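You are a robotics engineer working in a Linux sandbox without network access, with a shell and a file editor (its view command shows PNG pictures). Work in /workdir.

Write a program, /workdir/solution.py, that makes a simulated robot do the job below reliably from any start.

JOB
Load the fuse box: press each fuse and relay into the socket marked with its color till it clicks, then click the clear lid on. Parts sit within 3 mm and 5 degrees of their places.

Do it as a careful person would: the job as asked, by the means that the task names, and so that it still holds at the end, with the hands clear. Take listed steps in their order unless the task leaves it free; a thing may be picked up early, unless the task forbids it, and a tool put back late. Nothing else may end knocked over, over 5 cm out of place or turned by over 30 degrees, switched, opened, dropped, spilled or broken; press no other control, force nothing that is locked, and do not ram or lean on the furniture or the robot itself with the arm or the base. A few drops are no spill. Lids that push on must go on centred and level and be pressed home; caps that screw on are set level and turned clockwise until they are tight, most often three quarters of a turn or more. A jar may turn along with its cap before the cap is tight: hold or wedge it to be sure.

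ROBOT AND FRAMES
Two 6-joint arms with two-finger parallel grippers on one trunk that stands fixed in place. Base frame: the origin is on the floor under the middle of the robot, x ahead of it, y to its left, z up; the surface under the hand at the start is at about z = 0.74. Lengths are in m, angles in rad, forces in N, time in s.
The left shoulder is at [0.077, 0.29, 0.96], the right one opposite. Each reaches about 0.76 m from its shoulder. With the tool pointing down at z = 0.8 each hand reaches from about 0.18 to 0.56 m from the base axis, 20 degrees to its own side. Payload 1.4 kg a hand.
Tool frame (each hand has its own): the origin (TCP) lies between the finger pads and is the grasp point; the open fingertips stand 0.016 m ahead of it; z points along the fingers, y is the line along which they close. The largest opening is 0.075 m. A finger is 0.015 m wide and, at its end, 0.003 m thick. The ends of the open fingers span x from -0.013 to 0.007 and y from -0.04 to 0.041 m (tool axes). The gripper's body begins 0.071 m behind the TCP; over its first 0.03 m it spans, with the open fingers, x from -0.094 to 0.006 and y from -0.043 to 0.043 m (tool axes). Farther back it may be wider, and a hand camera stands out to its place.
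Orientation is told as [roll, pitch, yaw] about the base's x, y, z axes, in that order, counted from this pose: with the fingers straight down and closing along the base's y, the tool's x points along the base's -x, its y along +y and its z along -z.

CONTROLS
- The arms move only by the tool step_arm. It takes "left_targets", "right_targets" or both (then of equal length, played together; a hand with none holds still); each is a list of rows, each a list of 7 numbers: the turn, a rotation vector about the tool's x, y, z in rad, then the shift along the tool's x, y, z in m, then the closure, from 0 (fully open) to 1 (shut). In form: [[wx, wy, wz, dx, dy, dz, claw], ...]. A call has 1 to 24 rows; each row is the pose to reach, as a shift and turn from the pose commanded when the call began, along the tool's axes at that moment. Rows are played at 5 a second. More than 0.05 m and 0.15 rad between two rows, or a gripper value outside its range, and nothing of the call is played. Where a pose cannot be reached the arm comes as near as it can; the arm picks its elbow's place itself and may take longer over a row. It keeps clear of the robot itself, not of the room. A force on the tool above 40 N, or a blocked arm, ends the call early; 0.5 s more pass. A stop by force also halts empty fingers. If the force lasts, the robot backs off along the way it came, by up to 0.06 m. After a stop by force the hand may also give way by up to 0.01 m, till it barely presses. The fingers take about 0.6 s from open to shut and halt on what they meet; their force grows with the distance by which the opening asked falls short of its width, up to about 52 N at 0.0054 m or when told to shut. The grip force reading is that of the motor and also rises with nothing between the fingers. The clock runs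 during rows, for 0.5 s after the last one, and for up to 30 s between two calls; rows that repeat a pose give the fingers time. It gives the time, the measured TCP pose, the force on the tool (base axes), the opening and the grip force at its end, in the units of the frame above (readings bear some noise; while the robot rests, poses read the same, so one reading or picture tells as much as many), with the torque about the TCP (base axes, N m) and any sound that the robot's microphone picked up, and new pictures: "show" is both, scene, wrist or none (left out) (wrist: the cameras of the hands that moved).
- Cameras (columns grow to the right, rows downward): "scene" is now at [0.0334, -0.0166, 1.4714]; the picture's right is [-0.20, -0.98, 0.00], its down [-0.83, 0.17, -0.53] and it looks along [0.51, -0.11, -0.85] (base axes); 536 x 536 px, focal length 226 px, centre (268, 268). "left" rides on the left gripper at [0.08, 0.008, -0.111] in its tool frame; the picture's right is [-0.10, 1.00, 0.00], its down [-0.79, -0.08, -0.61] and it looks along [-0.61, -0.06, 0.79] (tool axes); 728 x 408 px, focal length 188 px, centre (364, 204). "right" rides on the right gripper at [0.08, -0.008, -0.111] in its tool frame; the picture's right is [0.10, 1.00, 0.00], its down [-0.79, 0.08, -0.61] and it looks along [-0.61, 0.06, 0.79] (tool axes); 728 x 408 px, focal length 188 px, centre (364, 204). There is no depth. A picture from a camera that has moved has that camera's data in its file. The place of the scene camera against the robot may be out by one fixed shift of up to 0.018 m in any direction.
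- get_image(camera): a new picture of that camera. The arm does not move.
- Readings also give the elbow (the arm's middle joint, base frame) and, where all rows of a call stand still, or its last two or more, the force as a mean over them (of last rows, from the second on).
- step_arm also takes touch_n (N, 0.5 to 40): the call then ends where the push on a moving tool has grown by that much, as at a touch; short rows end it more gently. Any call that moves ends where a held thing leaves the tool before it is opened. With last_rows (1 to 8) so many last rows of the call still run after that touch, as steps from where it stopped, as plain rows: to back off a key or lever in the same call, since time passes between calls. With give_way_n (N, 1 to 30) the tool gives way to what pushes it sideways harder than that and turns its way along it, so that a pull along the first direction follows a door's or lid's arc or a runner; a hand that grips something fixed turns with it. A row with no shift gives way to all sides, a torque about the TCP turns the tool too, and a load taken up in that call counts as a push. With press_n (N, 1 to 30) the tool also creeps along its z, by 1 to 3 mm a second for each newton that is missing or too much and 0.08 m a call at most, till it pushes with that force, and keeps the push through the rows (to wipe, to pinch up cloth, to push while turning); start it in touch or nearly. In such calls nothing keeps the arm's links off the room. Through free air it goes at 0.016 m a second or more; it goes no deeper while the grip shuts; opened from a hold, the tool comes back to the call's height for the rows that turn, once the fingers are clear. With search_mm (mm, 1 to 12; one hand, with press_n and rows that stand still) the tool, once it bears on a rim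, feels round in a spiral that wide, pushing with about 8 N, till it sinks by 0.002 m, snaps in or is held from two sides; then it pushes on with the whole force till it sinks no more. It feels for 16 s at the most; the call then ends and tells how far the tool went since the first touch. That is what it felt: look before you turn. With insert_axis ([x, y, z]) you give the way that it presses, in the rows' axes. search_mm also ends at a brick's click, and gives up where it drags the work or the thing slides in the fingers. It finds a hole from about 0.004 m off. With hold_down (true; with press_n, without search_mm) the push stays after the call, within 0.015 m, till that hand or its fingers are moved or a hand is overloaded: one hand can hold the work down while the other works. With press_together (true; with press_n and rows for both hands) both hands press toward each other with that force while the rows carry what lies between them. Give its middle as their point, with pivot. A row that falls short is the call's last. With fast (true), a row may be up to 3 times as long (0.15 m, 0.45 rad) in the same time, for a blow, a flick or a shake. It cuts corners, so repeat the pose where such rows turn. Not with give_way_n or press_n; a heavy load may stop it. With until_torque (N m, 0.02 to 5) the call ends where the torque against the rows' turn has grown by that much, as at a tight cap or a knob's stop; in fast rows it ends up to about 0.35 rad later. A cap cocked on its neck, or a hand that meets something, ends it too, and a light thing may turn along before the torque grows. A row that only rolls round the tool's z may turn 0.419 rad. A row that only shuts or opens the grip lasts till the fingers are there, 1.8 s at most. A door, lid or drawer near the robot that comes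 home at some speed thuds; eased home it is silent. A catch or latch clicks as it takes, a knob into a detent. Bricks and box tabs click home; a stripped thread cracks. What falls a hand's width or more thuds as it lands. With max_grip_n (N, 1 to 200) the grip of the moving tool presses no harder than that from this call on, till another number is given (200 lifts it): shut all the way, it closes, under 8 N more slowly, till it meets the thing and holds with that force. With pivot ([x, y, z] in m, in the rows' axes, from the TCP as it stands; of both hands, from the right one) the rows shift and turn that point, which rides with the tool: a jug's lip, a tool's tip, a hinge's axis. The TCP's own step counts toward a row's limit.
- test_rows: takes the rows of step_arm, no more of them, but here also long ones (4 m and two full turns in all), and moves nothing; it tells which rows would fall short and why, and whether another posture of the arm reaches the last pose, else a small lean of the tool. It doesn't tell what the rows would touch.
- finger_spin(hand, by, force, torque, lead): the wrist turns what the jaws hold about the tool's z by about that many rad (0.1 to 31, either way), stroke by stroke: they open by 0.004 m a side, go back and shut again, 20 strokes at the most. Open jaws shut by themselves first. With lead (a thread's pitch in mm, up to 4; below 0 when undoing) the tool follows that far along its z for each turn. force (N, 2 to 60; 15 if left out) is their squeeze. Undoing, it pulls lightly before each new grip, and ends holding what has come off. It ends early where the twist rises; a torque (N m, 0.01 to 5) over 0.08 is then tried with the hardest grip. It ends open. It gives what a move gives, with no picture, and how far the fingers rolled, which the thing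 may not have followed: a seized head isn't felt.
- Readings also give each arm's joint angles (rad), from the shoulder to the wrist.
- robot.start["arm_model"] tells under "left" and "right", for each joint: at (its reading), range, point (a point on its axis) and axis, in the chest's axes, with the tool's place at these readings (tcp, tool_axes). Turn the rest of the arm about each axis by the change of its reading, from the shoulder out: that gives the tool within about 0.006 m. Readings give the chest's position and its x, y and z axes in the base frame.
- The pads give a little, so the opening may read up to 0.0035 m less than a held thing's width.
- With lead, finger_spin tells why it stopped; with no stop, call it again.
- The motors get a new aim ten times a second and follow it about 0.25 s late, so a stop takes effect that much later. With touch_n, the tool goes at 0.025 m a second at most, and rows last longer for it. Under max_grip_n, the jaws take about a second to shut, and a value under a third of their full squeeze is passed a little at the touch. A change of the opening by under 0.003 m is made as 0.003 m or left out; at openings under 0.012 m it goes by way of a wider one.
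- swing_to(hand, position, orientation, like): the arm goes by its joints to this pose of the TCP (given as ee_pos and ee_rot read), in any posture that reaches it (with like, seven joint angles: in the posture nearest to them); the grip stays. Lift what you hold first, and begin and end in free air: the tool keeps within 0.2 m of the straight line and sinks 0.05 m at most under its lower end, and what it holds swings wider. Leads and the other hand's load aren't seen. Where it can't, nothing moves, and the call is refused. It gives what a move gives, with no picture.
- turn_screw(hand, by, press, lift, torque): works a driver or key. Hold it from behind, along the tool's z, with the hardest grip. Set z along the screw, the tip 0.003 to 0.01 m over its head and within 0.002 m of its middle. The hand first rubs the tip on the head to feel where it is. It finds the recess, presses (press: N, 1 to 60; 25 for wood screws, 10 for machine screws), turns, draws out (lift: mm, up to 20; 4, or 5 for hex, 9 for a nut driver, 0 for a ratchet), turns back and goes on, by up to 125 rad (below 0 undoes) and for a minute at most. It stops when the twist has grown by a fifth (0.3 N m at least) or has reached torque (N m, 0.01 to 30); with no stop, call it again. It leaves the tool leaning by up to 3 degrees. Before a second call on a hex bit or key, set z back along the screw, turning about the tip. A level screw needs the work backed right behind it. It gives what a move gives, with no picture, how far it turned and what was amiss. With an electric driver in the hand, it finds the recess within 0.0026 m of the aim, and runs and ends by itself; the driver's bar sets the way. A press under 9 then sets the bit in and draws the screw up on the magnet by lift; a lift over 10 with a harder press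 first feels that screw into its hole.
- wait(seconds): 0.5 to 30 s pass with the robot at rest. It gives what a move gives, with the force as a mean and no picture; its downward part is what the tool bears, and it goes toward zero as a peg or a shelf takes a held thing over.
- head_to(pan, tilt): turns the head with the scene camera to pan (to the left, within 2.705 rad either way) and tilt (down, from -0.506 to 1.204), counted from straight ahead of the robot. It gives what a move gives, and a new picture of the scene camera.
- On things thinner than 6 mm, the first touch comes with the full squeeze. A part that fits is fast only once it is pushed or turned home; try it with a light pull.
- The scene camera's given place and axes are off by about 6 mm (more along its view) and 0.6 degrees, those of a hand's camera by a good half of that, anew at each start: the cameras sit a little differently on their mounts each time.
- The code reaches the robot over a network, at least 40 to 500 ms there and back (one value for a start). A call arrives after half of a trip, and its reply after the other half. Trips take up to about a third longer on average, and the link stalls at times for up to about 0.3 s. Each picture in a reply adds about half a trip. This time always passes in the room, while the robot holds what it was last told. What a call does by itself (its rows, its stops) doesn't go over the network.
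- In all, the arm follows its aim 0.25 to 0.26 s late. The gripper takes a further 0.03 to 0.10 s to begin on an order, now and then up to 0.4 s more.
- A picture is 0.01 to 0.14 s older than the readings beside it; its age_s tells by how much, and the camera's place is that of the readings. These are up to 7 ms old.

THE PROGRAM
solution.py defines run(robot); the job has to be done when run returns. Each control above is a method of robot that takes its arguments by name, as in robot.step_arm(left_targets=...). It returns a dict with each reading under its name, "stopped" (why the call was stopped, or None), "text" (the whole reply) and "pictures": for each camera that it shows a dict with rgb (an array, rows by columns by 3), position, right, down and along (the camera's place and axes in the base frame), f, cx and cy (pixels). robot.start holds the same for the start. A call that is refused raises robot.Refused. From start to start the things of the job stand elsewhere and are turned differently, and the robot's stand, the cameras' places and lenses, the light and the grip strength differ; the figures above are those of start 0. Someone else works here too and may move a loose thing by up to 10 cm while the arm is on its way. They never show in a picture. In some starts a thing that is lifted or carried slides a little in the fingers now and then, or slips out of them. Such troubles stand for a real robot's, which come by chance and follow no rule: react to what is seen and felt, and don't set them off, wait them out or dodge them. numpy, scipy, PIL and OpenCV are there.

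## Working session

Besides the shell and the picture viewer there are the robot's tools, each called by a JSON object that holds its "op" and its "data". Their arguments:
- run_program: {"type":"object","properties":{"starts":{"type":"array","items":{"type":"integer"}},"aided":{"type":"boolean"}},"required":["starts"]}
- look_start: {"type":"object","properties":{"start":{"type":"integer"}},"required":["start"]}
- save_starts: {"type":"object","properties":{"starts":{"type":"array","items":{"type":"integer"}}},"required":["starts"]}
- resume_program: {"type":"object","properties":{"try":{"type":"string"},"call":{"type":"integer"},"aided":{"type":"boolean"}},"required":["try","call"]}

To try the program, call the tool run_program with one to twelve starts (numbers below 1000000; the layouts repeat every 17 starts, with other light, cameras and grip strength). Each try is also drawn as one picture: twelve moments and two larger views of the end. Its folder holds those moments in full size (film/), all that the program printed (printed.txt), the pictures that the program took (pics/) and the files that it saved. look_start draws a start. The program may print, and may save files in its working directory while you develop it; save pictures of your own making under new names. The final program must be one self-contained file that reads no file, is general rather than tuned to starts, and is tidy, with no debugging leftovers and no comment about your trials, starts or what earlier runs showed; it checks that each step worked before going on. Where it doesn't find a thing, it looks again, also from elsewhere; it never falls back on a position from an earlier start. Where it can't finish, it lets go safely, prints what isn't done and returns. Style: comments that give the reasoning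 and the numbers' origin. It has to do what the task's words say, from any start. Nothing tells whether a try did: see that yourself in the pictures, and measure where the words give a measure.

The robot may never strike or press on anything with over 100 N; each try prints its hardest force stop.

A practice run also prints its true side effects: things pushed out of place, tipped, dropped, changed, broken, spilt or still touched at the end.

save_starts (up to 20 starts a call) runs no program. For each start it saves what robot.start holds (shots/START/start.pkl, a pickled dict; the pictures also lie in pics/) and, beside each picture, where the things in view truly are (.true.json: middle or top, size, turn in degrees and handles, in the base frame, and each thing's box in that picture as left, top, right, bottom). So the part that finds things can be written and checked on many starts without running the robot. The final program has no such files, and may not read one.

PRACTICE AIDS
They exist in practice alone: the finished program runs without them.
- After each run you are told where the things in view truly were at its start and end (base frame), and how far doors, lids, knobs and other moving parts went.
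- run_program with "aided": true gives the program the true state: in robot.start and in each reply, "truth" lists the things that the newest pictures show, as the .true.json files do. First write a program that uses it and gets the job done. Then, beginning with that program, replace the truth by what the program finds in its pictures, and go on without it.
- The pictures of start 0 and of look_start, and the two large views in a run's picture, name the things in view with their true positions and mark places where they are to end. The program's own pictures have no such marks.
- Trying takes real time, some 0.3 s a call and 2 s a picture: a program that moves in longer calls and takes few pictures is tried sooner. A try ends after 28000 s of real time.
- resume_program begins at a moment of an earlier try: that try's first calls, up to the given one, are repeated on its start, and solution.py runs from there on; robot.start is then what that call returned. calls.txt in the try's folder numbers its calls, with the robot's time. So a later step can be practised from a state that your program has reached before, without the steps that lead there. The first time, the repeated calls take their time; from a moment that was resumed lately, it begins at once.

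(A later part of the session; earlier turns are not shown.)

```bash
cd /workdir; cat src/30_pictures.py src/35_parts.py
```

```text
# ---------------------------------------------------------------- pictures

RANDOM = np.random.default_rng(0)


class View:
    """One hand-camera picture; `camera` is its pose in the bench frame.

    `hands` are the robot's own shapes that may hide things, with poses in the camera's frame.
    """

    def __init__(self, picture, side):
        self.rgb, self.side = np.ascontiguousarray(picture["rgb"], np.uint8), side
        self.focal, self.centre = picture["f"], np.array([picture["cx"], picture["cy"]])
        self.size = np.array(self.rgb.shape[1::-1])
        self.camera, self.hands, self.cast = np.eye(4), [], np.zeros(2)

    @property
    def smooth(self):
        return cv2.GaussianBlur(self.rgb, (0, 0), 0.6).astype(np.float32)

    def pixels(self, points):
        """Pixel places of points in the camera's frame."""
        return points[..., :2] / np.maximum(points[..., 2:], 1e-3) * self.focal + self.centre

    def project(self, points):
        return self.pixels((points - self.camera[:3, 3]) @ self.camera[:3, :3])

    def sees(self, points, things=(), grow=0.003):
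        """Whether bench points are in the picture and hidden by no hand and none of the things."""
        spot = self.project(points)
        seen = ((spot > 5) & (spot < self.size - 5)).all(1)
        hands = [(self.camera @ frame, solid) for frame, solid in self.hands]
        for items, margin in ((hands, grow), (things, -0.0015)):
            seen[seen] = entries(self.camera[:3, 3], points[seen], items, margin) > 1
        return seen


def sample(image, pixels):
    """Bilinear samples (..., channels) of a float image; pixel centres lie at halves."""
    flat = pixels.reshape(-1, 2).astype(np.float32) - 0.5
    padded = np.vstack([flat, np.zeros((1024 - len(flat) % 1024, 2), np.float32)]).reshape(-1, 1024, 2)
    values = cv2.remap(image, padded, None, cv2.INTER_LINEAR, borderMode=cv2.BORDER_REPLICATE)
    return values.reshape(padded.shape[0] * 1024, -1)[:len(flat)].reshape(pixels.shape[:-1] + (-1,))


def maximise(score, start, spread, first=2000, rounds=8, crowd=400, elite=12):
    """Random search: scatter round the start, then ever closer round the best tries.

    `spread` is a matrix whose rows are the standard steps; `score` rates a stack of tries.
    """
    best = np.atleast_2d(start)
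    for k in range(rounds):
        count, width = (first, 1.0) if k == 0 else (crowd, 0.45 * 0.68 ** (k - 1))
        steps = RANDOM.normal(size=(count, len(spread))) @ spread
        tries = np.vstack([best, best[RANDOM.integers(len(best), size=count)] + width * steps])
        values = np.concatenate([score(tries[i:i + 2000]) for i in range(0, len(tries), 2000)])
        best = tries[np.argsort(-values)[:max(2, elite - k)]]
    return best[0], values.max()


def edge_pixels(view, thing, edges):
    """Where edges show for a pose in the camera's frame, with directions along and inward."""
    spot = view.pixels(apply(thing, edges.points))
    along = unit(view.pixels(apply(thing, edges.points + 1e-4 * edges.along)) - spot)
    across = np.c_[-along[:, 1], along[:, 0]]
    inside = view.pixels(apply(thing, edges.points + 1e-4 * edges.inward)) - spot
    return spot, along, across * np.sign((inside * across).sum(1))[:, None]


def edge_strength(image, blur):
    """For each pixel, the squared slope of the log colours along x, mixed, and along y."""
    logs = np.log(cv2.GaussianBlur(image, (0, 0), blur) + 20)
    dx, dy = (cv2.Sobel(logs, -1, *order, scale=blur / 8) for order in ((1, 0), (0, 1)))
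    return np.dstack([(dx * dx).sum(2), 2 * (dx * dy).sum(2), (dy * dy).sum(2)])


def align_edges(view, strength, thing, edges, covariance):
    """The pose, within its uncertainty, that lays the most edges on edges of the picture."""
    x, y = edge_pixels(view, thing, edges)[2].T
    facing = np.c_[x * x, x * y, y * y].astype(np.float32)
    spread = np.linalg.cholesky(covariance).T

    def score(steps):
        slopes = (sample(strength, view.pixels(apply(thing @ untwist(steps @ spread), edges.points))) * facing).sum(-1)
        return np.tanh(np.sqrt(np.maximum(slopes, 0)) / 0.25).mean(1) - 0.002 * (steps ** 2).sum(1)

    return thing @ untwist(maximise(score, np.zeros(6), 1.3 * np.eye(6), first=2000, crowd=200)[0] @ spread)


def measure_edges(view, image, thing, edges, reach):
    """Look for each edge within `reach` pixels of where a pose (in the camera's frame) puts it.

    Returns the offsets found (pixels, inward), their change with the pose's twist, and which
    edges showed clearly.
    """
    points = apply(thing, edges.points)
    spot, along, across = edge_pixels(view, thing, edges)
    steps = np.arange(-reach - 1.5, reach + 1.51, 0.25)
    lines = spot[:, None] + steps[:, None] * across[:, None]
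    profile = (sample(image, lines + 0.6 * along[:, None]) + sample(image, lines - 0.6 * along[:, None])) / 2
    # A step that only darkens the background is most likely a shadow, so it counts less.
    outer, inner = profile[:, :5].mean(1), profile[:, -5:].mean(1)
    step = inner - outer
    step -= 0.6 * (step * unit(outer)).sum(1, keepdims=True) * unit(outer)
    step = np.where(edges.contrast.any(1, keepdims=True), edges.contrast, step)
    slope = 4 * ndimage.gaussian_filter1d((profile * unit(step)[:, None]).sum(-1), 2, axis=1, order=1)
    peaks = (slope[:, 1:-1] >= slope[:, :-2]) & (slope[:, 1:-1] > slope[:, 2:])
    k = 1 + (peaks * slope[:, 1:-1] * np.exp(-0.5 * (steps[1:-1] / reach) ** 2)).argmax(1)
    before, top, after = (slope[np.arange(len(k)), k + d] for d in (-1, 0, 1))
    offset = steps[k] + 0.125 * (before - after) / np.minimum(before - 2 * top + after, -1e-6)
    clear = (top > 4) & (np.abs(offset) < reach)
    push = np.c_[across, -(across * points[:, :2]).sum(1) / points[:, 2]] * view.focal / points[:, 2:]
    push = push @ thing[:3, :3]
    return offset, np.c_[np.cross(edges.points, push), push], clear


def edge_system(offset, slope, clear, reach, noise):
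    """Boil edge offsets down to six unit-noise equations (rows, misfit) for the pose's twist.

    Blur and glare may fatten or thin a whole outline by some 0.3 pixels. That must not be
    taken for a change of distance, so it is an unknown of its own, and is eliminated.
    """
    weight = clear / (1 + (offset / (0.35 * reach)) ** 2) / noise
    system = np.c_[np.ones(len(offset)), slope, offset] * weight[:, None]
    root = np.linalg.qr(np.vstack([system, np.diag([1 / 0.3] + [1e-6] * 7)]), mode="r")
    return root[1:7, 1:7], root[1:7, 7]


def find_panel(view, image, panel, covariance, things):
    """The panel's pose in the camera's frame, sought within the given uncertainty; or None."""
    vague = np.sqrt(covariance[3:, 3:].trace()) > 0.04
    seen = view.sees(apply(view.camera @ panel, PANEL_SPOTS), things) | vague
    if seen.sum() < 40:
        return None
    # Logarithms turn shadows into offsets, which the local mean brightness then takes out.
    logs = np.log(cv2.GaussianBlur(image, (0, 0), 1.2) + 15)
    bright = logs.mean(2)
    logs -= (bright + cv2.GaussianBlur(bright, (0, 0), 8))[..., None] / 2
    wanted = np.log(PANEL_SPOT_COLOURS[seen] + 15).astype(np.float32)
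    wanted -= wanted.mean(1, keepdims=True) / 2
    wanted -= wanted.mean(0)

    def correlation(twists):
        colours = sample(logs, view.pixels(apply(panel @ untwist(twists), PANEL_SPOTS[seen])))
        colours -= colours.mean(1, keepdims=True)
        return (colours * wanted).sum((1, 2)) / (np.linalg.norm(colours, axis=(1, 2)) + 0.5)

    spread = np.linalg.cholesky(1.5 * covariance + np.diag([0.005] * 3 + [0.0015] * 3) ** 2).T
    best, _ = maximise(correlation, np.zeros(6), spread, first=60000 if vague else 1500, crowd=200)
    if vague:
        best, _ = maximise(correlation, best, np.diag([0.07] * 3 + [0.006] * 3), first=3000)
    edges = PANEL_EDGES[view.sees(apply(view.camera @ panel, PANEL_EDGES.points), things) | vague]
    panel = panel @ untwist(best)
    for reach in (3.0, 2.5, 2.0, 1.5, 1.5):
        offset, slope, clear = measure_edges(view, image, panel, edges, reach)
        rows, misfit = edge_system(offset, slope, clear, reach, 0.7)
        damped = np.vstack([rows, np.linalg.inv(spread).T])
        panel = panel @ untwist(np.linalg.lstsq(damped, np.r_[misfit, np.zeros(6)], rcond=None)[0])
    return panel if np.mean(clear & (np.abs(offset) < 0.8)) > 0.6 else None
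# ---------------------------------------------------------------- finding the parts

SPOT_STEP = 0.005


def chroma(rgb):
    """Two log colour ratios, which shade and shadow leave nearly alone."""
    red, green, blue = np.moveaxis(np.log(np.asarray(rgb, np.float32) + 12), -1, 0)
    return np.stack([red - green, blue - (red + green) / 2], -1)


def backdrops():
    """Where colours other than the mat's belong. The stops round the panel are brown."""
    marks = [(corners((-52, -35.4), (y - 12, y + 12), (-1, 0)), colour) for y, colour in zip(FUSE_ROWS, FUSE_COLOURS.values())]
    marks += [(corners((2.7, 50.4), (y - 18, y + 18), (-1, 0)), colour) for y, colour in zip(RELAY_ROWS, RELAY_COLOURS.values())]
    return [([(np.eye(4), Solid(piece, step=999))], colour) for piece, colour in marks + [
        (corners(*HOLDER), SURFACE_COLOURS["holder"]), (LEAFLET.points, PANEL_GREY),
        (corners((-79, 79), (-155, 155), (BOARD_Z, -34)), FUSE_COLOURS["brown"]),
        (corners((-68, 68), (-142, 142), (BOARD_Z, 0)), PANEL_GREY),
        (corners(*NAME_PLATE, (BOARD_Z - 1, BOARD_Z)), PANEL_GREY)]]


BACKDROPS, BOARD_ONLY = backdrops(), [(np.eye(4), Solid(corners(*BOARD), step=999))]


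def colour_evidence(view, points):
    """How much the pixels at which bench points show speak for (+1) or against (-1) each part, and for bare "metal"."""
    rgb = sample(view.smooth, view.project(points))
    seen, eye = chroma(rgb) - view.cast.astype(np.float32), view.camera[:3, 3]
    # Surfaces keep their chroma to about 0.035; grain adds to that in the dark, clipping in the glare.
    glare = np.clip((rgb.max(1) - 200) / 45, 0, 1)
    spread = (0.035 + (0.07 + 0.15 * glare ** 4) * norm(seen)) ** 2 + (2.5 / (rgb.mean(-1) + 5)) ** 2

    def likeness(colour, palest, deepest):
        full = chroma(colour)
        depth = np.clip(seen @ full / (full @ full + 1e-6), palest, deepest)
        return (1 + ((seen - depth[:, None] * full) ** 2).sum(1) / spread / 6) ** -3

    board, plain = np.isfinite(entries(eye, points, BOARD_ONLY, 0.001)), rgb.max(1) < 250
    backdrop = np.maximum(likeness(SURFACE_COLOURS["mat"], 0.8, 1.2), board * likeness(SURFACE_COLOURS["board"], 0.7, 1.3))
    for things, colour in BACKDROPS + [([(view.camera @ frame, solid) for frame, solid in view.hands], PANEL_GREY)]:
        there = np.isfinite(entries(eye, points, things, 0.002))
        if there.any():
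            backdrop, plain = np.maximum(backdrop, there * likeness(colour, 0.7, 1.3)), plain & ~there
    # Gloss and print make a part look paler than it is, and shade makes colourless things look warm.
    likes = {name: likeness(colour, 0.6 - 0.2 * glare, 1.4) for name, colour in (FUSE_COLOURS | RELAY_COLOURS).items()}
    likes["brown"] *= 1 - glare
    colourless, evidence = likeness(SURFACE_COLOURS["holder"], -0.1, 0.25), {}
    del likes["white"], likes["horn"]
    for name, own in (likes | {"metal": colourless}).items():
        rival = np.max([backdrop] + [like for like in likes.values() if like is not own], 0)
        evidence[name] = (own - rival) / (own + rival + 0.01)
        if name in likes:
            evidence[name] -= 0.5 * colourless / (colourless + own + rival + 0.01) + 0.01 / (own + rival + colourless + 0.01)
    evidence["metal"] -= 0.01 / (colourless + rival + 0.01)
    evidence["white"] = np.minimum(evidence["metal"], (rgb.max(1) - 70) / 70)
    evidence["horn"] = np.minimum(evidence["metal"], 1 - 1.3 * glare)
    # The lid turns the mat or the board under it bluer by 0.1 to 0.2.
    bare = np.where(board, chroma(SURFACE_COLOURS["board"])[1], chroma(SURFACE_COLOURS["mat"])[1])
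    evidence["clear"] = np.where(plain, np.tanh((seen[:, 1] - bare - 0.06) / 0.04), -0.3)
    return evidence


def sharpness(view, spots):
    """Pixels for each mm of table at the spots, 0 where they are hidden."""
    middle = view.project(spots)
    dx, dy = (view.project(spots + step) - middle for step in np.eye(3)[:2] * MM)
    scale = np.sqrt(np.abs(dx[:, 0] * dy[:, 1] - dx[:, 1] * dy[:, 0]))
    slant = unit(view.camera[:3, 3] - spots)[:, 2]
    return scale * (slant > 0.45) * view.sees(spots, [(np.eye(4), FIXTURES), (np.eye(4), LEAFLET)])


def ring(polygon, count):
    """Homogeneous points round a polygon, so many to each side."""
    polygon = np.c_[polygon, np.ones(len(polygon))]
    return np.linspace(polygon, np.roll(polygon, -1, 0), count, endpoint=False, axis=1).reshape(-1, 4)


class Sighting:
    """A picture's surroundings of a part, redrawn as if the camera had looked straight at it."""

    SIZE = 96
    # The outline of a box that is seen from its (+, +, +) side.
    RING = ring([(1, 1, -1), (-1, 1, -1), (-1, 1, 1), (-1, -1, 1), (1, -1, 1), (1, -1, -1)], 6)

    def __init__(self, view, part, rough, things):
        self.part, self.eye, centre, square = part, view.camera[:3, 3], rough[:3, 3], (self.SIZE, self.SIZE)
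        ahead, distance, step = unit(centre - self.eye), norm(centre - self.eye), (4.5 if part.kind == "lid" else 0.8) * MM
        right = unit(np.cross(view.camera[:3, 1], ahead))
        axes, focal = np.c_[right, np.cross(ahead, right), ahead], distance / step
        self.lens = np.array([[focal, 0, self.SIZE / 2], [0, focal, self.SIZE / 2], [0, 0, 1]]) @ inv(pose(axes, self.eye))[:3]
        v, u = grid(*[np.arange(self.SIZE) + 0.5 - self.SIZE / 2] * 2)
        rays = np.c_[u * step, v * step, 0 * u + distance] @ axes.T
        # A pixel tells nothing if something lies in front of where the part would be.
        level = np.where(rays[:, 2] * ahead[2] > 0, ahead[2] * distance / (rays[:, 2] + 1e-12), 1)
        depth = np.minimum(np.clip(level, 1 - 35 * step / distance, 1), entries(self.eye, self.eye + rays, [(rough, part.body)]))
        points = self.eye + rays * depth[:, None]
        self.seen = view.sees(points, things, 0.0007).reshape(square)
        self.rgb = sample(view.smooth, view.project(points)).reshape(*square, 3)
        evidence = colour_evidence(view, points)
        self.own, self.metal = ((evidence[name].reshape(square) * self.seen).astype(np.float32) for name in (part.name, "metal"))
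        # A part's colour ends at its outline, so a wide patch of that colour counts for half.
        patch = self.own - 0.5 * np.maximum(cv2.GaussianBlur(self.own, (0, 0), 12), 0)
        edges = edge_strength(self.rgb, 1.2)
        self.slope = np.sqrt(edges[..., 0] + edges[..., 2])
        ridges = edges * (self.seen / (ndimage.maximum_filter(self.slope, 5) ** 2 + 0.1 ** 2))[..., None]
        self.layers, self.blade_layers = (np.dstack([np.cumsum(layer, 1) - layer / 2, ridges]).astype(np.float32)
                                          for layer in (patch, np.maximum(self.metal, 0)))
        self.step, self.blades = step, np.array([ring((pin[[4, 0, 1, 5]] + pin[[6, 2, 3, 7]]) / 2, 3) for pin in part.pins])
        self.weight = min(view.focal * MM / ((centre - self.eye) @ view.camera[:3, 2]), 1.5) ** 1.5

    def pixels(self, points):
        spot = points @ self.lens[:, :3].T + self.lens[:, 3]
        return spot[..., :2] / spot[..., 2:]

    def rate(self, poses, nudges=np.zeros(2), blades=False):
        """Colour evidence inside the outlines of the body and the blades, plus the edges on them.

        A relay's blades count only if asked for, as they would tie the fit to one of its lookalikes.
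        """
        signs = np.where(np.einsum("nji,nj->ni", poses[:, :3, :3], self.eye - poses[:, :3, 3]) < 0, -1, 1)
        lenses, part = self.lens @ poses, self.part
        core = lenses * np.c_[signs * (part.half - part.rounding), np.ones(len(poses))][:, None]
        total = self.enclosed(self.layers, core, self.RING[None], -signs.prod(1), nudges, part.rounding / self.step)
        if part.kind == "fuse" or blades:
            total = total + 0.5 * self.enclosed(self.blade_layers, lenses, self.blades, -signs[:, 1], nudges, 0)
        return self.weight * total

    @staticmethod
    def enclosed(layers, lenses, rings, sense, nudges, margin):
        """The first layer holds running sums, so a walk round a ring sums what is inside (Green's theorem)."""
        spots = (lenses.reshape(-1, 4) @ rings.reshape(-1, 4).T).reshape(len(lenses), 3, len(rings), -1).astype(np.float32)
        spots, sense = np.moveaxis(spots[:, :2] / spots[:, 2:], 1, -1), sense[:, None, None]
        if margin:
            along = unit(np.roll(spots, -1, 2) - spots)
            before = np.roll(along, 1, 2)
            mitre = (along + before) / np.maximum(1 + (along * before).sum(-1, keepdims=True), 1)
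            spots = spots + margin * sense[..., None] * mitre[..., ::-1] * [1, -1]
        step = np.roll(spots, -1, 2) - spots
        values, (du, dv) = sample(layers, spots + step / 2 + nudges[..., None, None, :]), np.moveaxis(step, -1, 0)
        ridge = (values[..., 1] * dv * dv - values[..., 2] * du * dv + values[..., 3] * du * du) / (np.hypot(du, dv) + 1e-6)
        return (4 * ridge + sense * values[..., 0] * dv).sum((1, 2))

    def learn(self, poses):
        """Go by the colours that this very picture has inside and outside the outlines at some likely poses.

        In a hand's shade a part takes on the tint of its surroundings, so its known colour says little.
        """
        inside = np.mean([self.covered(box) for box in apply(poses, self.part.body.box)], 0)
        traits = np.dstack([chroma(self.rgb) / 0.06, np.log(self.rgb.mean(2) + 12) / 0.1, *np.indices(inside.shape) / 12])
        known = self.seen & (np.indices(inside.shape) % 3 == 0).all(0)
        likes = []
        for zone in (inside > 0.93, inside < 0.03):
            apart = cdist(traits.reshape(-1, 5), traits[known & zone], "sqeuclidean")
            likes.append(((1 + apart / 6) ** -4).sum(1).reshape(inside.shape))
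        evidence = self.seen * (likes[0] - likes[1]) / (likes[0] + likes[1] + 0.2)
        evidence = 0.6 * evidence + 0.4 * self.own * (self.part.name != "horn")
        self.layers[..., 0] = np.cumsum(evidence, 1) - evidence / 2

    def recentre(self, at, pixels):
        """Allow for an error of the camera's pose: shift the picture by about that many pixels to fit."""
        nudges = np.stack(grid(*[np.linspace(-2, 2, 17)] * 2), -1)
        best = nudges[np.argmax(self.rate(at[None], nudges * pixels) - 15 * self.weight * norm(nudges) ** 2)]
        self.lens[:2] += np.outer(best * pixels, self.lens[2])

    def covered(self, points):
        mask = np.zeros(self.seen.shape, np.uint8)
        cv2.fillConvexPoly(mask, cv2.convexHull((16 * self.pixels(points) - 8).astype(np.int32)), 1, shift=4)
        return mask > 0

    def worth(self, at):
        """About what `rate` gives for a clear picture of the part at this pose."""
        return self.weight * (self.covered(apply(at, self.part.body.box)) & self.seen).sum()

    def printed(self, at):
        """Evidence for the print where a pose puts it: small marks, lighter or darker than the rest of their face."""
        total, bright = 0.0, self.part.ink * np.log(self.rgb + 12).mean(2)
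        ink = bright - ndimage.grey_opening(bright, 9)       # shadows are wider than 9 pixels, so they drop out
        for zone, face in self.part.prints:
            middle = apply(at, zone).mean(0)
            inside, around = (self.covered(apply(at, points)) & self.seen for points in (zone, face))
            if unit(self.eye - middle) @ unit(middle - at[:3, 3]) > 0.3 and min(inside.sum(), (around & ~inside).sum()) > 15:
                total += inside.sum() * (np.clip((ink[inside].mean() - ink[around & ~inside].mean()) / 0.12, 0, 1) - 0.4)
        return self.weight * total

    def pinned(self, at):
        """Evidence for the pins where a pose puts them: colourless, with edges along their sides."""
        part, eye = self.part, apply(inv(at), self.eye[None])[0]
        body, marked = self.covered(apply(at, part.body.box)), np.zeros(self.seen.shape, bool)
        for pin in part.pins:
            marked |= self.covered(apply(at, pin))
        free = self.seen & ~ndimage.binary_dilation(body, iterations=2)
        if eye[2] < -part.half[2]:
            free |= self.seen & ndimage.binary_erosion(body, iterations=2)
        dv, du = np.gradient(cv2.GaussianBlur(marked.astype(np.float32), (0, 0), 0.7))
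        ridge = (self.layers[..., 1] * du * du + self.layers[..., 2] * du * dv + self.layers[..., 3] * dv * dv) / (np.hypot(du, dv) + 1e-6)
        signs = np.tanh(self.slope / 0.25) - 0.4 + np.where(body, 0, 0.4 * self.metal + 0.15)
        return self.weight * np.array([(signs * marked)[free].sum(), 4 * (ridge - 0.2 * np.hypot(du, dv))[free].sum()])

    def detail(self, at):
        return self.printed(at) + self.pinned(at).sum() if self.part.pins else 0.0


def sightings(part, rough, views, things, most=6):
    """The part's surroundings in the pictures that show it best."""
    probes = rough[:3, 3] + corners((-1, 0, 1), (-1, 0, 1), (0.4,)) * np.median(part.half) / MM
    scales = np.array([view.sees(probes, things).mean() ** 2 / max(apply(inv(view.camera), probes)[4, 2], 0.1)
                       / norm(view.camera[:3, 3] - probes[4]) for view in views])
    return [Sighting(views[i], part, rough, things) for i in np.argsort(-scales)[:most] if scales[i] > 0.1 * scales.max()]


def best_pose(seen, start, spread, **options):
    """The best resting pose within a spread (turns about, then shifts along the bench's axes) and its rating."""
    worth, box = sum(one.worth(start) for one in seen), seen[0].part.body.box * 0.85

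    def placed(steps):
        moved = untwist(steps)
        return pose(moved[..., :3, :3] @ start[:3, :3], start[:3, 3] + moved[..., :3, 3])

    def score(steps):
        poses = placed(steps)
        points = apply(poses, box)
        lowest = (points[..., 2] - surface_height(points)).min(1) / MM
        # The body cannot sink into what it rests on, and it is seldom far above that.
        return sum(one.rate(poses) for one in seen) - worth * (0.06 * np.maximum(-lowest, 0) + 0.015 * np.maximum(lowest - 6, 0))

    steps, value = maximise(score, np.zeros(6), np.diag(spread), **options)
    return placed(steps), value


def lay(part, at):
    """A pose squared up and set down on the surface under it."""
    axis = np.abs(at[2, :3]).argmax()
    up = at[:3, axis] * np.sign(at[2, axis])
    level = untwist(np.r_[unit(np.cross(up, UP)) * np.arccos(min(up[2], 1)), 0, 0, 0]) @ pose(at[:3, :3])
    return shift([*at[:2, 3], surface_height(at[None, :3, 3])[0] + part.half[axis]]) @ level


def fit_part(part, place, views, things, slack):
    """How a part lies at about this place: its pose, how well that fits (up to 1) and how sure its direction is.

    `slack` is how far (pixels of a sighting) the pictures may disagree.
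    """
    seen, size = sightings(part, shift(place), views, things), np.median(part.half)
    if not seen:
        return shift(place), 0.0, 0.0
    rests = {"fuse": [turn(0, np.pi / 2), turn(0, np.pi), turn(1, np.pi / 2)], "relay": [turn(0, np.pi / 2)], "lid": [np.eye(4)]}
    tries = [best_pose(seen, lay(part, shift(place) @ rest), (0, 0, 2.5, size / 2, size / 2, 0), first=900, rounds=6, crowd=80, elite=7)
             for rest in rests[part.kind]]
    # A part may lean on an edge or on another part, but that has to fit clearly better.
    starts = [best_pose(seen, start, np.r_[0.25, 0.25, 0.2, [size / 4] * 3], first=700, rounds=5, crowd=120)
              for start, _ in sorted(tries, key=lambda item: -item[1])[:2]]
    start = max(starts, key=lambda item: item[1])[0]
    seen = sightings(part, start, views, things) or seen
    for one in seen:
        one.recentre(start, slack)
    free, free_value = best_pose(seen, start, np.r_[[0.1] * 3, [size / 8] * 3], first=300, crowd=120)
    flat, flat_value = best_pose(seen, lay(part, free), (0, 0, 0.1, size / 8, size / 8, 0), first=100, rounds=5, crowd=60, elite=5)
    worth = sum(one.worth(free) for one in seen) + 300
    leaning = free_value - flat_value > 0.03 * worth
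    at, lead = orient(part, free if leaning else flat, seen)
    return at, quality(at, seen) + min(0, max(free_value, flat_value) - sum(one.rate(at[None])[0] for one in seen)) / worth, lead


def fit_in_slot(part, slot, views, things, slack):
    """As `fit_part`, for a part that stands in a slot."""
    seen = sightings(part, slot, views, things)
    for one in seen:
        one.recentre(slot, slack)
    return slot, quality(slot, seen), np.inf


def quality(at, seen):
    """Near 1 for a part that shows clearly at this pose, below 0.3 where it is not."""
    return sum(one.rate(at[None])[0] + 3 * one.printed(at) for one in seen) / (sum(one.worth(at) for one in seen) + 300)


def locate(part, places, views, things, slack):
    """The best fit at any of the places, or in a slot of the holder near one."""
    fits = [(None, 0.0, 0.0)]
    for place in places:
        slots = [shift([x * MM, y * MM, HOLDER_Z * MM + part.half[2]]) for x, y in HOLDER_SLOTS[part.kind]]
        slots = [slot for slot in slots if norm(slot[:2, 3] - place[:2]) < 0.012]
        fits += [fit_in_slot(part, slot, views, things, slack) for slot in slots]
        # A brown fuse is seen so poorly on the brown holder that a free fit could go anywhere.
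        if not slots or (part.name != "brown" and fits[-1][1] < 0.5):
            fits.append(fit_part(part, place, views, things, slack))
    fits = [fit for fit in fits if fit[0] is None or clearance(fit[0][None, :3, 3], things) > 0.001]
    return sorted(fits, key=lambda fit: -fit[1])


def orient(part, at, seen):
    """Of the poses that look alike, the one that shows pins and print where they are, and its lead."""
    options = at @ part.lookalikes
    scores = np.array([sum(one.detail(option) for one in seen) for option in options])
    tips = apply(options, part.tip)[:, 0]
    slots = np.array(HOLDER_SLOTS[part.kind] + [part.socket[:2, 3] / MM]) * MM
    slotted = (norm(tips[:, None, :2] - slots).min(1) < 0.005) & (np.abs(options[:, 0, 0]) > 0.9) & (options[:, 2, 2] > 0.9)
    scores += np.where(slotted, 150, -1e3 * (tips[:, 2] < surface_height(tips) - 0.006))
    best = scores.argmax()
    return options[best], scores[best] - scores[options[:, :3, 2] @ options[best, :3, 2] < 0.5].max(initial=-1e3)


def candidates(parts, views, spots, things):
    """For each part, the few places among the spots at which its colour shows in most pictures."""
    sums, weights = np.zeros((len(parts), len(spots))), np.full(len(spots), 0.2)
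    for view in views:
        weight = np.minimum(sharpness(view, spots), 1) ** 2
        near = np.flatnonzero(weight > 0.05)
        near = near[view.sees(spots[near], things)]
        if len(near):
            evidence = colour_evidence(view, spots[near])
            sums[:, near] += weight[near] * (np.array([evidence[part.name] for part in parts]) + 1) / 2
            weights[near] += weight[near]
    places, cells = [], tuple(np.round((spots[:, :2] - spots[:, :2].min(0)) / SPOT_STEP).astype(int).T)
    for part, share in zip(parts, sums / weights):
        chart = np.zeros(np.max(cells, 1) + 1)
        chart[cells] = share
        share = ndimage.gaussian_filter(chart, 0.6 * np.median(part.half) / SPOT_STEP, mode="constant")[cells]
        slots = [norm(spots[:, :2] - np.array(slot) * MM).argmin() for slot in HOLDER_SLOTS[part.kind]]
        found = [i for i in slots if share[i] > 0.2 and surface_height(spots[None, i])[0] == HOLDER_Z * MM]
        # The holder has the brown fuse's colour all over, and the panel with its foot plate that of grey and white parts.
        share[(surface_height(spots) == HOLDER_Z * MM) | within(spots[:, :2], (-0.085, -0.16), (0.085, 0.16))] *= 0.5
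        enough = max(0.6 * share.max(), 0.1)
        for _ in range(3):
            share[(norm(spots[:, None, :2] - spots[found, :2]) < 2 * part.half.max()).any(1)] = 0
            found += [share.argmax()] if share.max() > enough else []
        places.append(spots[found])
    return places
```

```bash
cd /workdir; cat src/40_calibration.py src/50_motion.py
```

```text
# ---------------------------------------------------------------- where everything truly is

SIDES = ("left", "right")


class Calibration:
    """Kalman filter over the arms' errors, the bench's place and the part being worked on.

    The readings come from the motors, so each true joint angle is taken as the reading plus
    an offset, a sag with the gravity torque, play that gravity takes up, play that trails the
    last motion, and a small rest that changes as the joint moves. Every picture corrects all
    of it from the edges of the panel's marks, the board, the fingers and the part.
    """

    OFFSET, SAG, DROOP, TRAIL, MOUNT, REST, FOOT = (np.arange(6) + 6 * k for k in range(7))
    ARM = {"left": 0, "right": 42}
    BENCH, PANEL, PART = (np.arange(6) + k for k in (84, 90, 96))
    REST_SIGMA = np.array([2.0, 1.5, 1.5, 1.5, 2.0, 2.5]) * 1e-3
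    PANEL_SIGMA = np.array([1e-4, 1e-4, 0.004, 0.0006, 0.0006, 1e-5])      # it is loose between stops

    def __init__(self, mounts, bench):
        arm = np.r_[[0.035] * 6, 1e-4, 0.003, 0.005, 0.02, 0.02, 0.02, 1e-4, 1e-4, 1e-4, [0.004] * 3,
                    [0.003] * 6, [0.006] * 3, [0.003, 0.003, 0.005], self.REST_SIGMA, [0.005] * 3, [0.004] * 3]
        self.sigma = np.r_[arm, arm, 0.001, 0.001, 0.06, 0.04, 0.09, 0.002, self.PANEL_SIGMA, [1e-4] * 6]
        self.state, self.covariance = np.zeros(len(self.sigma)), np.diag(self.sigma ** 2)
        self.mounts, self.rough_bench = mounts, bench
        self.q, self.trail = {}, {side: np.zeros(6) for side in SIDES}
        self.part_frame, self.rough_part = "bench", np.eye(4)

    def follow(self, side, q):
        """Take up new joint readings."""
        travel = q - self.q.get(side, q)
        self.q[side] = q
        self.trail[side] = np.clip(self.trail[side] + travel / 0.004, -1, 1)
        self.fade(self.REST + self.ARM[side], np.exp(-np.abs(travel) / 0.1 - np.abs(travel).max() / 0.5))

    def fade(self, index, keep):
        """Let some of the state drift back toward its first, unknown condition."""
        scale = np.ones(len(self.state))
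        scale[index] = keep
        self.state *= scale
        self.covariance = self.covariance * np.outer(scale, scale) + np.diag((1 - scale ** 2) * self.sigma ** 2)

    def track(self, frame, part, sigma):
        """Begin to estimate a part's pose, given in the frame that carries it."""
        self.part_frame, self.rough_part, self.sigma[self.PART] = frame, part, sigma
        self.fade(self.PART, 0)

    def joint_errors(self, side, q, trail, state):
        arm, load = state[..., self.ARM[side]:], gravity_load(q)
        return (arm[..., self.OFFSET] + arm[..., self.SAG] * load + arm[..., self.DROOP] * np.tanh(load / 0.1)
                + arm[..., self.TRAIL] * trail + arm[..., self.REST])

    def frames(self, state=None):
        """Poses of the hands, cameras, panel and part in the bench frame."""
        state = self.state if state is None else state
        base = inv(self.rough_bench @ untwist(state[..., self.BENCH]))
        out = {"base": base, "bench": np.broadcast_to(np.eye(4), base.shape), "panel": untwist(state[..., self.PANEL])}
        for side, q in self.q.items():
            out[side + " base"] = (base @ shift(ARM_BASE[side]) @ untwist(state[..., self.FOOT + self.ARM[side]])
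                                   @ shift(-ARM_BASE[side]))
            out[side] = out[side + " base"] @ forward(side, q + self.joint_errors(side, q, self.trail[side], state))
            out[side + " camera"] = out[side] @ self.mounts[side] @ untwist(state[..., self.MOUNT + self.ARM[side]])
        out["part"] = out[self.part_frame] @ self.rough_part @ untwist(state[..., self.PART])
        return out

    def relative(self, viewer, names, state):
        """Poses of frames as another frame sees them, with their twists' change with the state."""
        frames, out = self.frames(state + 1e-6 * np.vstack([0 * state, np.eye(len(state))])), {}
        for name in names:
            poses = inv(frames[viewer]) @ frames[name]
            change = inv(poses[0]) @ poses[1:]
            out[name] = poses[0], np.c_[change[:, 2, 1], change[:, 0, 2], change[:, 1, 0], change[:, :3, 3]].T / 1e-6
        return out

    def solve(self, state, rows, misfit):
        """One Gauss-Newton step from `state` for measurements scaled to unit noise."""
        gain = self.covariance @ rows.T
        gain = np.linalg.solve(rows @ gain + np.eye(len(rows)), gain.T).T
        return self.state + gain @ (misfit + rows @ (state - self.state)), self.covariance - gain @ rows @ self.covariance

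    def pulled(self, viewer, name, target):
        """The state that most cheaply shows a frame at a target pose; a start for the edge fit."""
        state, weight = self.state, 1 / np.array([0.002] * 3 + [0.0001] * 3)
        for _ in range(3):
            thing, change = self.relative(viewer, [name], state)[name]
            state, _ = self.solve(state, weight[:, None] * change, weight * twist(inv(thing) @ target))
        return state

    def spread(self, viewer, name):
        """A frame's pose as another frame sees it, and the covariance of its twist."""
        thing, change = self.relative(viewer, [name], self.state)[name]
        return thing, change @ self.covariance @ change.T + 1e-10 * np.eye(6)

    def fit(self, views, state, shown, noise):
        """Fit the state to edges in pictures from one camera pose. `shown` names each frame's edges.

        Returns the share of each frame's edges that lie where they belong, and keeps the
        result if that is enough for one of them.
        """
        images, found = [view.rgb.astype(np.float32) for view in views], {}
        for reach in (2.5, 2.0, 1.5, 1.5):
            rows, misfit = [np.zeros((1, len(state)))], [[0.0]]
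            for name, (thing, change) in self.relative(views[0].side + " camera", shown, state).items():
                offset, slope, clear = (np.concatenate(column) for column in zip(
                    *[measure_edges(view, image, thing, shown[name], reach) for view, image in zip(views, images)]))
                found[name] = np.mean(clear & (np.abs(offset) < 0.8))
                system = edge_system(offset, slope, clear, reach, noise)
                rows.append(system[0] @ change)
                misfit.append(system[1])
            state, covariance = self.solve(state, np.vstack(rows), np.concatenate(misfit))
        if max(found.values(), default=0) < 0.45:
            return {}
        self.state, self.covariance = state, (covariance + covariance.T) / 2
        return found

    def fit_fingers(self, views):
        """Find how a camera sits on its mount: its open fingers are all that stays put in its pictures."""
        side = views[0].side
        strength = np.median([edge_strength(view.rgb.astype(np.float32), 1.2) for view in views], axis=0)
        hand, covariance = self.spread(side + " camera", side)
        hand = align_edges(views[0], strength, hand, FINGER_EDGES, 2 * covariance)
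        return self.fit(views, self.pulled(side + " camera", side, hand), {side: FINGER_EDGES}, 1.5)

    def correct(self, view, things):
        """Correct the state from the panel and the bench in a picture."""
        camera, image, state = view.side + " camera", view.rgb.astype(np.float32), self.state

        def visible(name, edges):
            frames = self.frames(state)
            view.camera = frames[camera]
            edges = edges.outline((inv(frames[name]) @ view.camera)[:3, 3])
            return edges[view.sees(apply(frames[name], edges.points), things)]

        bench_edges = visible("bench", BENCH_EDGES)
        panel, (bench, covariance) = find_panel(view, image, *self.spread(camera, "panel"), things), self.spread(camera, "bench")
        if panel is not None:
            state = self.pulled(camera, "panel", panel)
        elif np.sqrt(covariance[3:, 3:].trace()) > 0.015:
            return {}                    # too unsure to tell one edge from the next
        elif len(bench_edges.rows) > 30:
            state = self.pulled(camera, "bench", align_edges(view, edge_strength(image, 1.2), bench, bench_edges, covariance))
        shown = {"panel": visible("panel", PANEL_EDGES), "bench": visible("bench", BENCH_EDGES)}
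        # Edges are good to about 0.3 pixels, but neighbours err together.
        return self.fit([view], state, {name: edges for name, edges in shown.items() if len(edges.rows) > 15}, 0.8)
# ---------------------------------------------------------------- moving the arms

PICK_RISE, STAND_OFF, RELEASE = 0.035, 0.045, 0.004


class Setback(Exception):
    """A step did not work out; the caller looks again and tries anew."""


def other(side):
    return SIDES[side == "left"]


def reported_pose(reply, side):
    return pose(Rotation.from_euler("xyz", reply[side + "_ee_rot"]).as_matrix(), reply[side + "_ee_pos"]) @ TOOL_DOWN


class Hand:
    """What is known of one arm besides its calibration."""

    # Friction makes each joint stop this far (rad) short of its aim, whichever way it moves.
    DEAD_BAND = np.array([4.0, 14.0, 9.0, 10.5, 9.0, 7.0]) * 1e-3
    STIFFNESS = np.array([80.0, 80.0, 80.0, 10.0, 10.0, 10.0])       # N m for each rad of lead, from the force readings

    def __init__(self):
        self.aim = None                   # the commanded pose; None after a stop has changed it
        self.heading = np.zeros(6)        # the way each joint was last driven, -1 to 1
        self.claw, self.opening, self.force, self.push = 0.0, FULL_OPENING, np.zeros(3), 0.0
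        self.held, self.cast = None, np.zeros(2)      # the part in it; its camera's colour cast


class Rig:
    """Both arms, moved in true poses of the bench frame and kept clear of what is known to be there."""

    PARKED = {"left": np.array([0.1, -0.15, 1.75, 1.35, 0, 0]), "right": np.array([-0.1, -0.15, 1.75, 1.35, 0, 0])}
    TRAVEL_MARGIN = 0.012

    def __init__(self, robot):
        self.robot, self.hands, self.loose, mounts = robot, {side: Hand() for side in SIDES}, [], {}
        for side in SIDES:
            picture = robot.start["pictures"][side]
            axes = Rotation.from_matrix(np.c_[picture["right"], picture["down"], picture["along"]]).as_matrix()
            mounts[side] = inv(reported_pose(robot.start, side)) @ pose(axes, picture["position"])
        # The search for the panel starts from the middle of the table in front of the robot.
        self.calibration = Calibration(mounts, shift([0.5, -0.12, 0.74 - MAT_Z * MM]))
        self.unseen = [(np.eye(4), Solid(corners((-900, 900), (-1500, 1500), (-300, 50)), step=9999))]
        self.clicked = False
        self.absorb(robot.start)

    def absorb(self, reply):
        for side, hand in self.hands.items():
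            self.calibration.follow(side, inverse(side, reported_pose(reply, side)))
            hand.opening, hand.force = reply[side + "_width"], np.array(reply[side + "_force"])
        self.frames = self.calibration.frames()
        self.clicked |= any(sound in str(reply.get("heard")) for sound in ("snap", "click"))
        return reply

    # ---- true angles and readings

    def angles(self, side, tool=None):
        """True joint angles for tool poses, or for the present one."""
        return inverse(side, inv(self.frames[side + " base"]) @ (self.frames[side] if tool is None else tool))

    def tool(self, side, angles):
        return self.frames[side + " base"] @ forward(side, angles)

    def readings(self, side, angles):
        """What the motors will read when the joints truly stand at these angles."""
        calibration = self.calibration
        trail = np.clip(calibration.trail[side] + (angles - self.angles(side)) / 0.004, -1, 1)
        return angles - calibration.joint_errors(side, angles, trail, calibration.state)

    def room(self, side, tool):
        """Joint travel left at tool poses, less what the friction lead takes."""
        angles = self.angles(side, tool)
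        offset = self.calibration.state[Calibration.OFFSET + Calibration.ARM[side]]
        return np.minimum(joint_room(angles), joint_room(angles - offset) - 0.025)

    # ---- obstacles

    def arm_shapes(self, side, loaded=True):
        hand, base = self.hands[side], self.frames[side + " base"]
        shapes = [(self.frames[side], hand_shape(hand.opening))]
        if hand.held and loaded:
            shapes.append((self.frames[side] @ hand.held.pose, hand.held.solid))
        joints = [ARM_BASE[side]] + arm_points(side, self.angles(side))
        for a, b in zip(joints, joints[1:3]):
            across = unit(np.cross(UP, joints[3] - joints[0]))
            shapes.append((base @ pose(np.c_[np.cross(across, unit(b - a)), across, unit(b - a)], a), LINK))
        return shapes

    def resting(self, but=()):
        held = [hand.held for hand in self.hands.values()]
        return [(thing.pose, thing.solid) for thing in self.loose
                if thing.pose is not None and thing not in held and thing not in but]

    def scenery(self, but=()):
        fixed = [(np.eye(4), solid) for solid in (MAT, FIXTURES, LEAFLET)] + [(self.frames["base"], ROOM)]
        return fixed + self.unseen + self.resting(but)

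    def occluders(self, but=()):
        """What can hide a thing from a camera, besides the arms."""
        carried = [(self.frames[side] @ hand.held.pose, hand.held.solid)
                   for side, hand in self.hands.items() if hand.held and hand.held not in but]
        return [(np.eye(4), FIXTURES), (np.eye(4), LEAFLET)] + self.resting(but) + carried

    def gaps(self, side, angles, things=None, limit=0.03):
        """Clearance of the arm, with what it holds, at each of a stack of true angles."""
        if things is None:
            # The robot keeps its arms apart by their readings, which are some centimetres off.
            return np.minimum(self.gaps(side, angles, self.scenery()),
                              self.gaps(side, angles, self.arm_shapes(other(side)), 0.05) - 0.02)
        hand, tools = self.hands[side], self.tool(side, angles)
        gaps = separation(tools, hand_shape(hand.opening), things, limit)
        if hand.held:
            gaps = np.minimum(gaps, separation(tools @ hand.held.pose, hand.held.solid, things, limit))
        elbow, wrist, _ = arm_points(side, angles)
        forearm = apply(self.frames[side + " base"], np.linspace(elbow, wrist, 6, axis=1))
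        return np.minimum(gaps, clearance(forearm, things, LINK_RADIUS + limit) - LINK_RADIUS)

    def route(self, side, goal):
        """Corners of a clear path in joint space, from a lazily checked road map; or None."""
        start, lever = self.angles(side), np.array([0.5, 0.5, 0.4, 0.25, 0.2, 0.12])
        end_gaps = self.gaps(side, np.array([start, goal]))

        def passable(a, b):
            points = np.linspace(a, b, 3 + int(np.abs(b - a) @ lever / 0.012))
            # An end that is itself close to something may be left and reached all the same.
            need = np.minimum(*[gap - 0.001 + 0.08 * np.abs(points - end) @ lever
                                for gap, end in zip(end_gaps, (start, goal))])
            return (self.gaps(side, points) > np.minimum(need, self.TRAVEL_MARGIN)).all()

        if passable(start, goal):
            return np.array([start, goal])
        for count in (60, 250):
            ends = self.tool(side, np.array([start, goal]))
            raised = self.angles(side, np.concatenate([shift(UP * h) @ ends for h in (0.03, 0.07, 0.13)]
                                                      + [ends @ shift(-UP * h) for h in (0.04, 0.1)]))
            mixes = RANDOM.dirichlet([0.6, 0.6, 0.4], count) @ np.array([start, goal, self.PARKED[side]])
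            nodes = np.vstack([raised, self.PARKED[side], mixes + RANDOM.normal(size=(count, 6)) * 0.2])
            nodes = nodes[joint_room(nodes) > 0.09]
            nodes = np.vstack([start, goal, nodes[self.gaps(side, nodes) > 1.5 * self.TRAVEL_MARGIN]])
            cost = norm((nodes[:, None] - nodes) * lever) + 0.02
            checked = set()
            for _ in range(count):
                distance, back = dijkstra(cost, indices=0, return_predecessors=True)
                if np.isinf(distance[1]):
                    break
                path = [1]
                while path[-1]:
                    path.append(back[path[-1]])
                for i, j in zip(path, path[1:]):
                    if (i, j) not in checked and not passable(nodes[i], nodes[j]):
                        cost[i, j] = cost[j, i] = np.inf
                        break
                    checked.add((i, j))
                else:
                    return nodes[path[::-1]]
        return None

    # ---- commands

    def know_aim(self, side):
        """Rows count from the commanded pose. A swing to where the hand is makes that known."""
        hand = self.hands[side]
        if hand.aim is None:
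            hand.aim, hand.heading, hand.push = forward(side, self.calibration.q[side]), np.zeros(6), 0.0
            angles = Rotation.from_matrix((hand.aim @ TOOL_DOWN)[:3, :3]).as_euler("xyz")
            try:
                self.absorb(self.robot.swing_to(hand=side, position=hand.aim[:3, 3].tolist(), orientation=angles.tolist()))
            except self.robot.Refused:
                pass                     # close by the other hand; a stop leaves the aim about here anyway

    def send(self, side, aims, claw=None, **options):
        """Command poses in the readings' frame, with rows in between where they lie too far apart.

        Returns whether all were played; a stop ends it early.
        """
        self.know_aim(side)
        hand, poses = self.hands[side], []
        for before, aim in zip([hand.aim, *aims], aims):
            step = twist(inv(before) @ aim)
            poses += list(self.straight(before, aim, 2 + int(max(norm(step[:3]) / 0.145, norm(step[3:]) / 0.048)))[1:])
        hand.claw = float(hand.claw if claw is None else claw)
        for i in range(0, len(poses), 24):
            rows = [[*twist(inv(hand.aim) @ aim).tolist(), hand.claw] for aim in poses[i:i + 24]]
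            reply = self.absorb(self.robot.step_arm(**{side + "_targets": rows}, **options))
            hand.aim = None if reply["stopped"] or "out of reach" in reply["text"] else poses[i + len(rows) - 1]
            if hand.held and hand.opening < 0.002:
                part, hand.held = hand.held, None
                part.pose = self.frames[side] @ part.pose
                raise Setback(f"the {part} slipped out of the {side} hand")
            if hand.aim is None:
                return False
        return True

    def follow(self, side, path, pace=1.0, push=0.0):
        """Move through true joint angles, each joint aiming ahead by its dead band.

        `pace` is the share of the top speed. The end is eased so that no joint overshoots.
        `push` (N) adds the lead that makes the tool press straight down that much harder.
        """
        self.know_aim(side)
        hand, now = self.hands[side], self.calibration.q[side]
        path = np.vstack([np.linspace(a, b, 8, endpoint=False) for a, b in zip(path, path[1:])] + [path[-1]])
        tools = forward(side, path)
        steps = np.array([twist(step) for step in inv(tools[:-1]) @ tools[1:]])
        # A row may be 0.15 rad and 0.05 m long; a third of that is left for the lead.
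        length = np.r_[0, np.cumsum(np.maximum(norm(steps[:, :3]) / 0.105, norm(steps[:, 3:]) / 0.032) / pace + 1e-9)]
        speed = np.r_[0.4, np.ones(int(length[-1])), 0.45, 0.15]
        stations = np.cumsum(speed) / speed.sum() * length[-1]
        goals = self.readings(side, np.stack([np.interp(stations, length, column) for column in path.T], -1))
        aims, heading = [], 0.7 * hand.heading
        for before, goal, force in zip(np.vstack([now, goals]), goals, np.interp(range(len(goals)), (-1, 2), (hand.push, push))):
            heading = np.clip(heading + (goal - before) / 0.0005, -1, 1)
            lead = heading * hand.DEAD_BAND - (jacobian(side, goal)[5] * force / hand.STIFFNESS if force else 0)
            aims.append(np.clip(goal + lead, JOINT_LOW - [0, 0, 0.1, 0, 0, 0] + 0.003, JOINT_HIGH - 0.003))
        hand.heading, hand.push = heading, push
        return self.send(side, forward(side, np.array(aims)))

    def travel(self, side, goal):
        """Go to true joint angles by a clear path."""
        path = self.route(side, goal)
        if path is None:
            raise Setback(f"no clear path for the {side} arm")
        if not self.follow(side, path):
            raise Setback(f"the {side} arm was stopped on its way")

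    def straight(self, start, goal, count=8):
        """Tool poses along a straight line."""
        return start @ untwist(np.linspace(0, 1, count)[:, None] * twist(inv(start) @ goal))

    def slide(self, side, goal, pace=0.4, push=0.0):
        """Move the tool along a straight line."""
        return self.follow(side, self.angles(side, self.straight(self.frames[side], goal)), pace, push)

    def settle(self, side, goal, tolerance=(0.001, 0.001, 0.0015), tries=4):
        """Slide to a pose and correct until the readings are within a tolerance along the bench's axes."""
        for _ in range(tries):
            if not self.slide(side, goal, 0.3):
                raise Setback(f"the {side} hand met something")
            if (np.abs(self.frames[side][:3, 3] - goal[:3, 3]) < tolerance).all():
                break

    def grip(self, side, opening, force=200):
        """Set the fingers; 0 shuts them on what is between them."""
        self.know_aim(side)
        self.send(side, [self.hands[side].aim], np.clip(1 - opening / FULL_OPENING, 0, 1), max_grip_n=force)

    def let_go(self, side, stroke=RELEASE):
        """Open the fingers a little; the part's pose is a bench pose again."""
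        hand = self.hands[side]
        part, hand.held = hand.held, None
        if part:
            part.pose = self.frames[side] @ part.pose
        self.grip(side, hand.opening + 0.001 + 2 * stroke)

    def rise(self, side, height=PICK_RISE):
        return self.slide(side, shift(UP * height) @ self.frames[side], 0.3)

    # ---- looking

    def hands_in_view(self, side):
        shapes = [(self.frames[side], hand_shape(self.hands[side].opening, 2))] + self.arm_shapes(other(side), False)
        return [(inv(self.frames[side + " camera"]) @ frame, solid) for frame, solid in shapes]

    def look(self, side):
        """Take a picture with one hand's camera, and let it correct the calibration."""
        view = View(self.robot.get_image(camera=side)["pictures"][side], side)
        view.hands, view.cast = self.hands_in_view(side), self.hands[side].cast
        view.found = self.calibration.correct(view, self.occluders())
        self.frames = self.calibration.frames()
        view.camera, view.hands = self.frames[side + " camera"], self.hands_in_view(side)
        return view

    def viewpoints(self, side, targets, distance, elevation=(40, 90), count=3000, keep=150):
        """True angles and camera poses of clear places from which a target shows beside the fingers."""
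        targets = np.atleast_2d(targets)[RANDOM.integers(len(np.atleast_2d(targets)), size=count)]
        rise, bearing = RANDOM.uniform(*elevation, count) * DEG, RANDOM.uniform(-np.pi, np.pi, count)
        sight = turn(2, bearing) @ turn(1, np.pi / 2 + rise) @ turn(2, RANDOM.uniform(-np.pi, np.pi, count))
        # The fingers fill the picture's lower half; the target is put 15 to 38 degrees above the middle.
        aside = turn(1, RANDOM.uniform(-25, 25, count) * DEG) @ turn(0, -RANDOM.uniform(15, 38, count) * DEG)
        cameras = shift(targets) @ sight @ shift(-RANDOM.uniform(*distance, count)[:, None] * UP) @ aside
        tools = cameras @ inv(self.frames[side + " camera"]) @ self.frames[side]
        good = np.flatnonzero(self.room(side, tools) > 0.08)[:keep]
        angles = self.angles(side, tools[good])
        clear = self.gaps(side, angles) > 1.3 * self.TRAVEL_MARGIN
        return angles[clear], cameras[good][clear]
```

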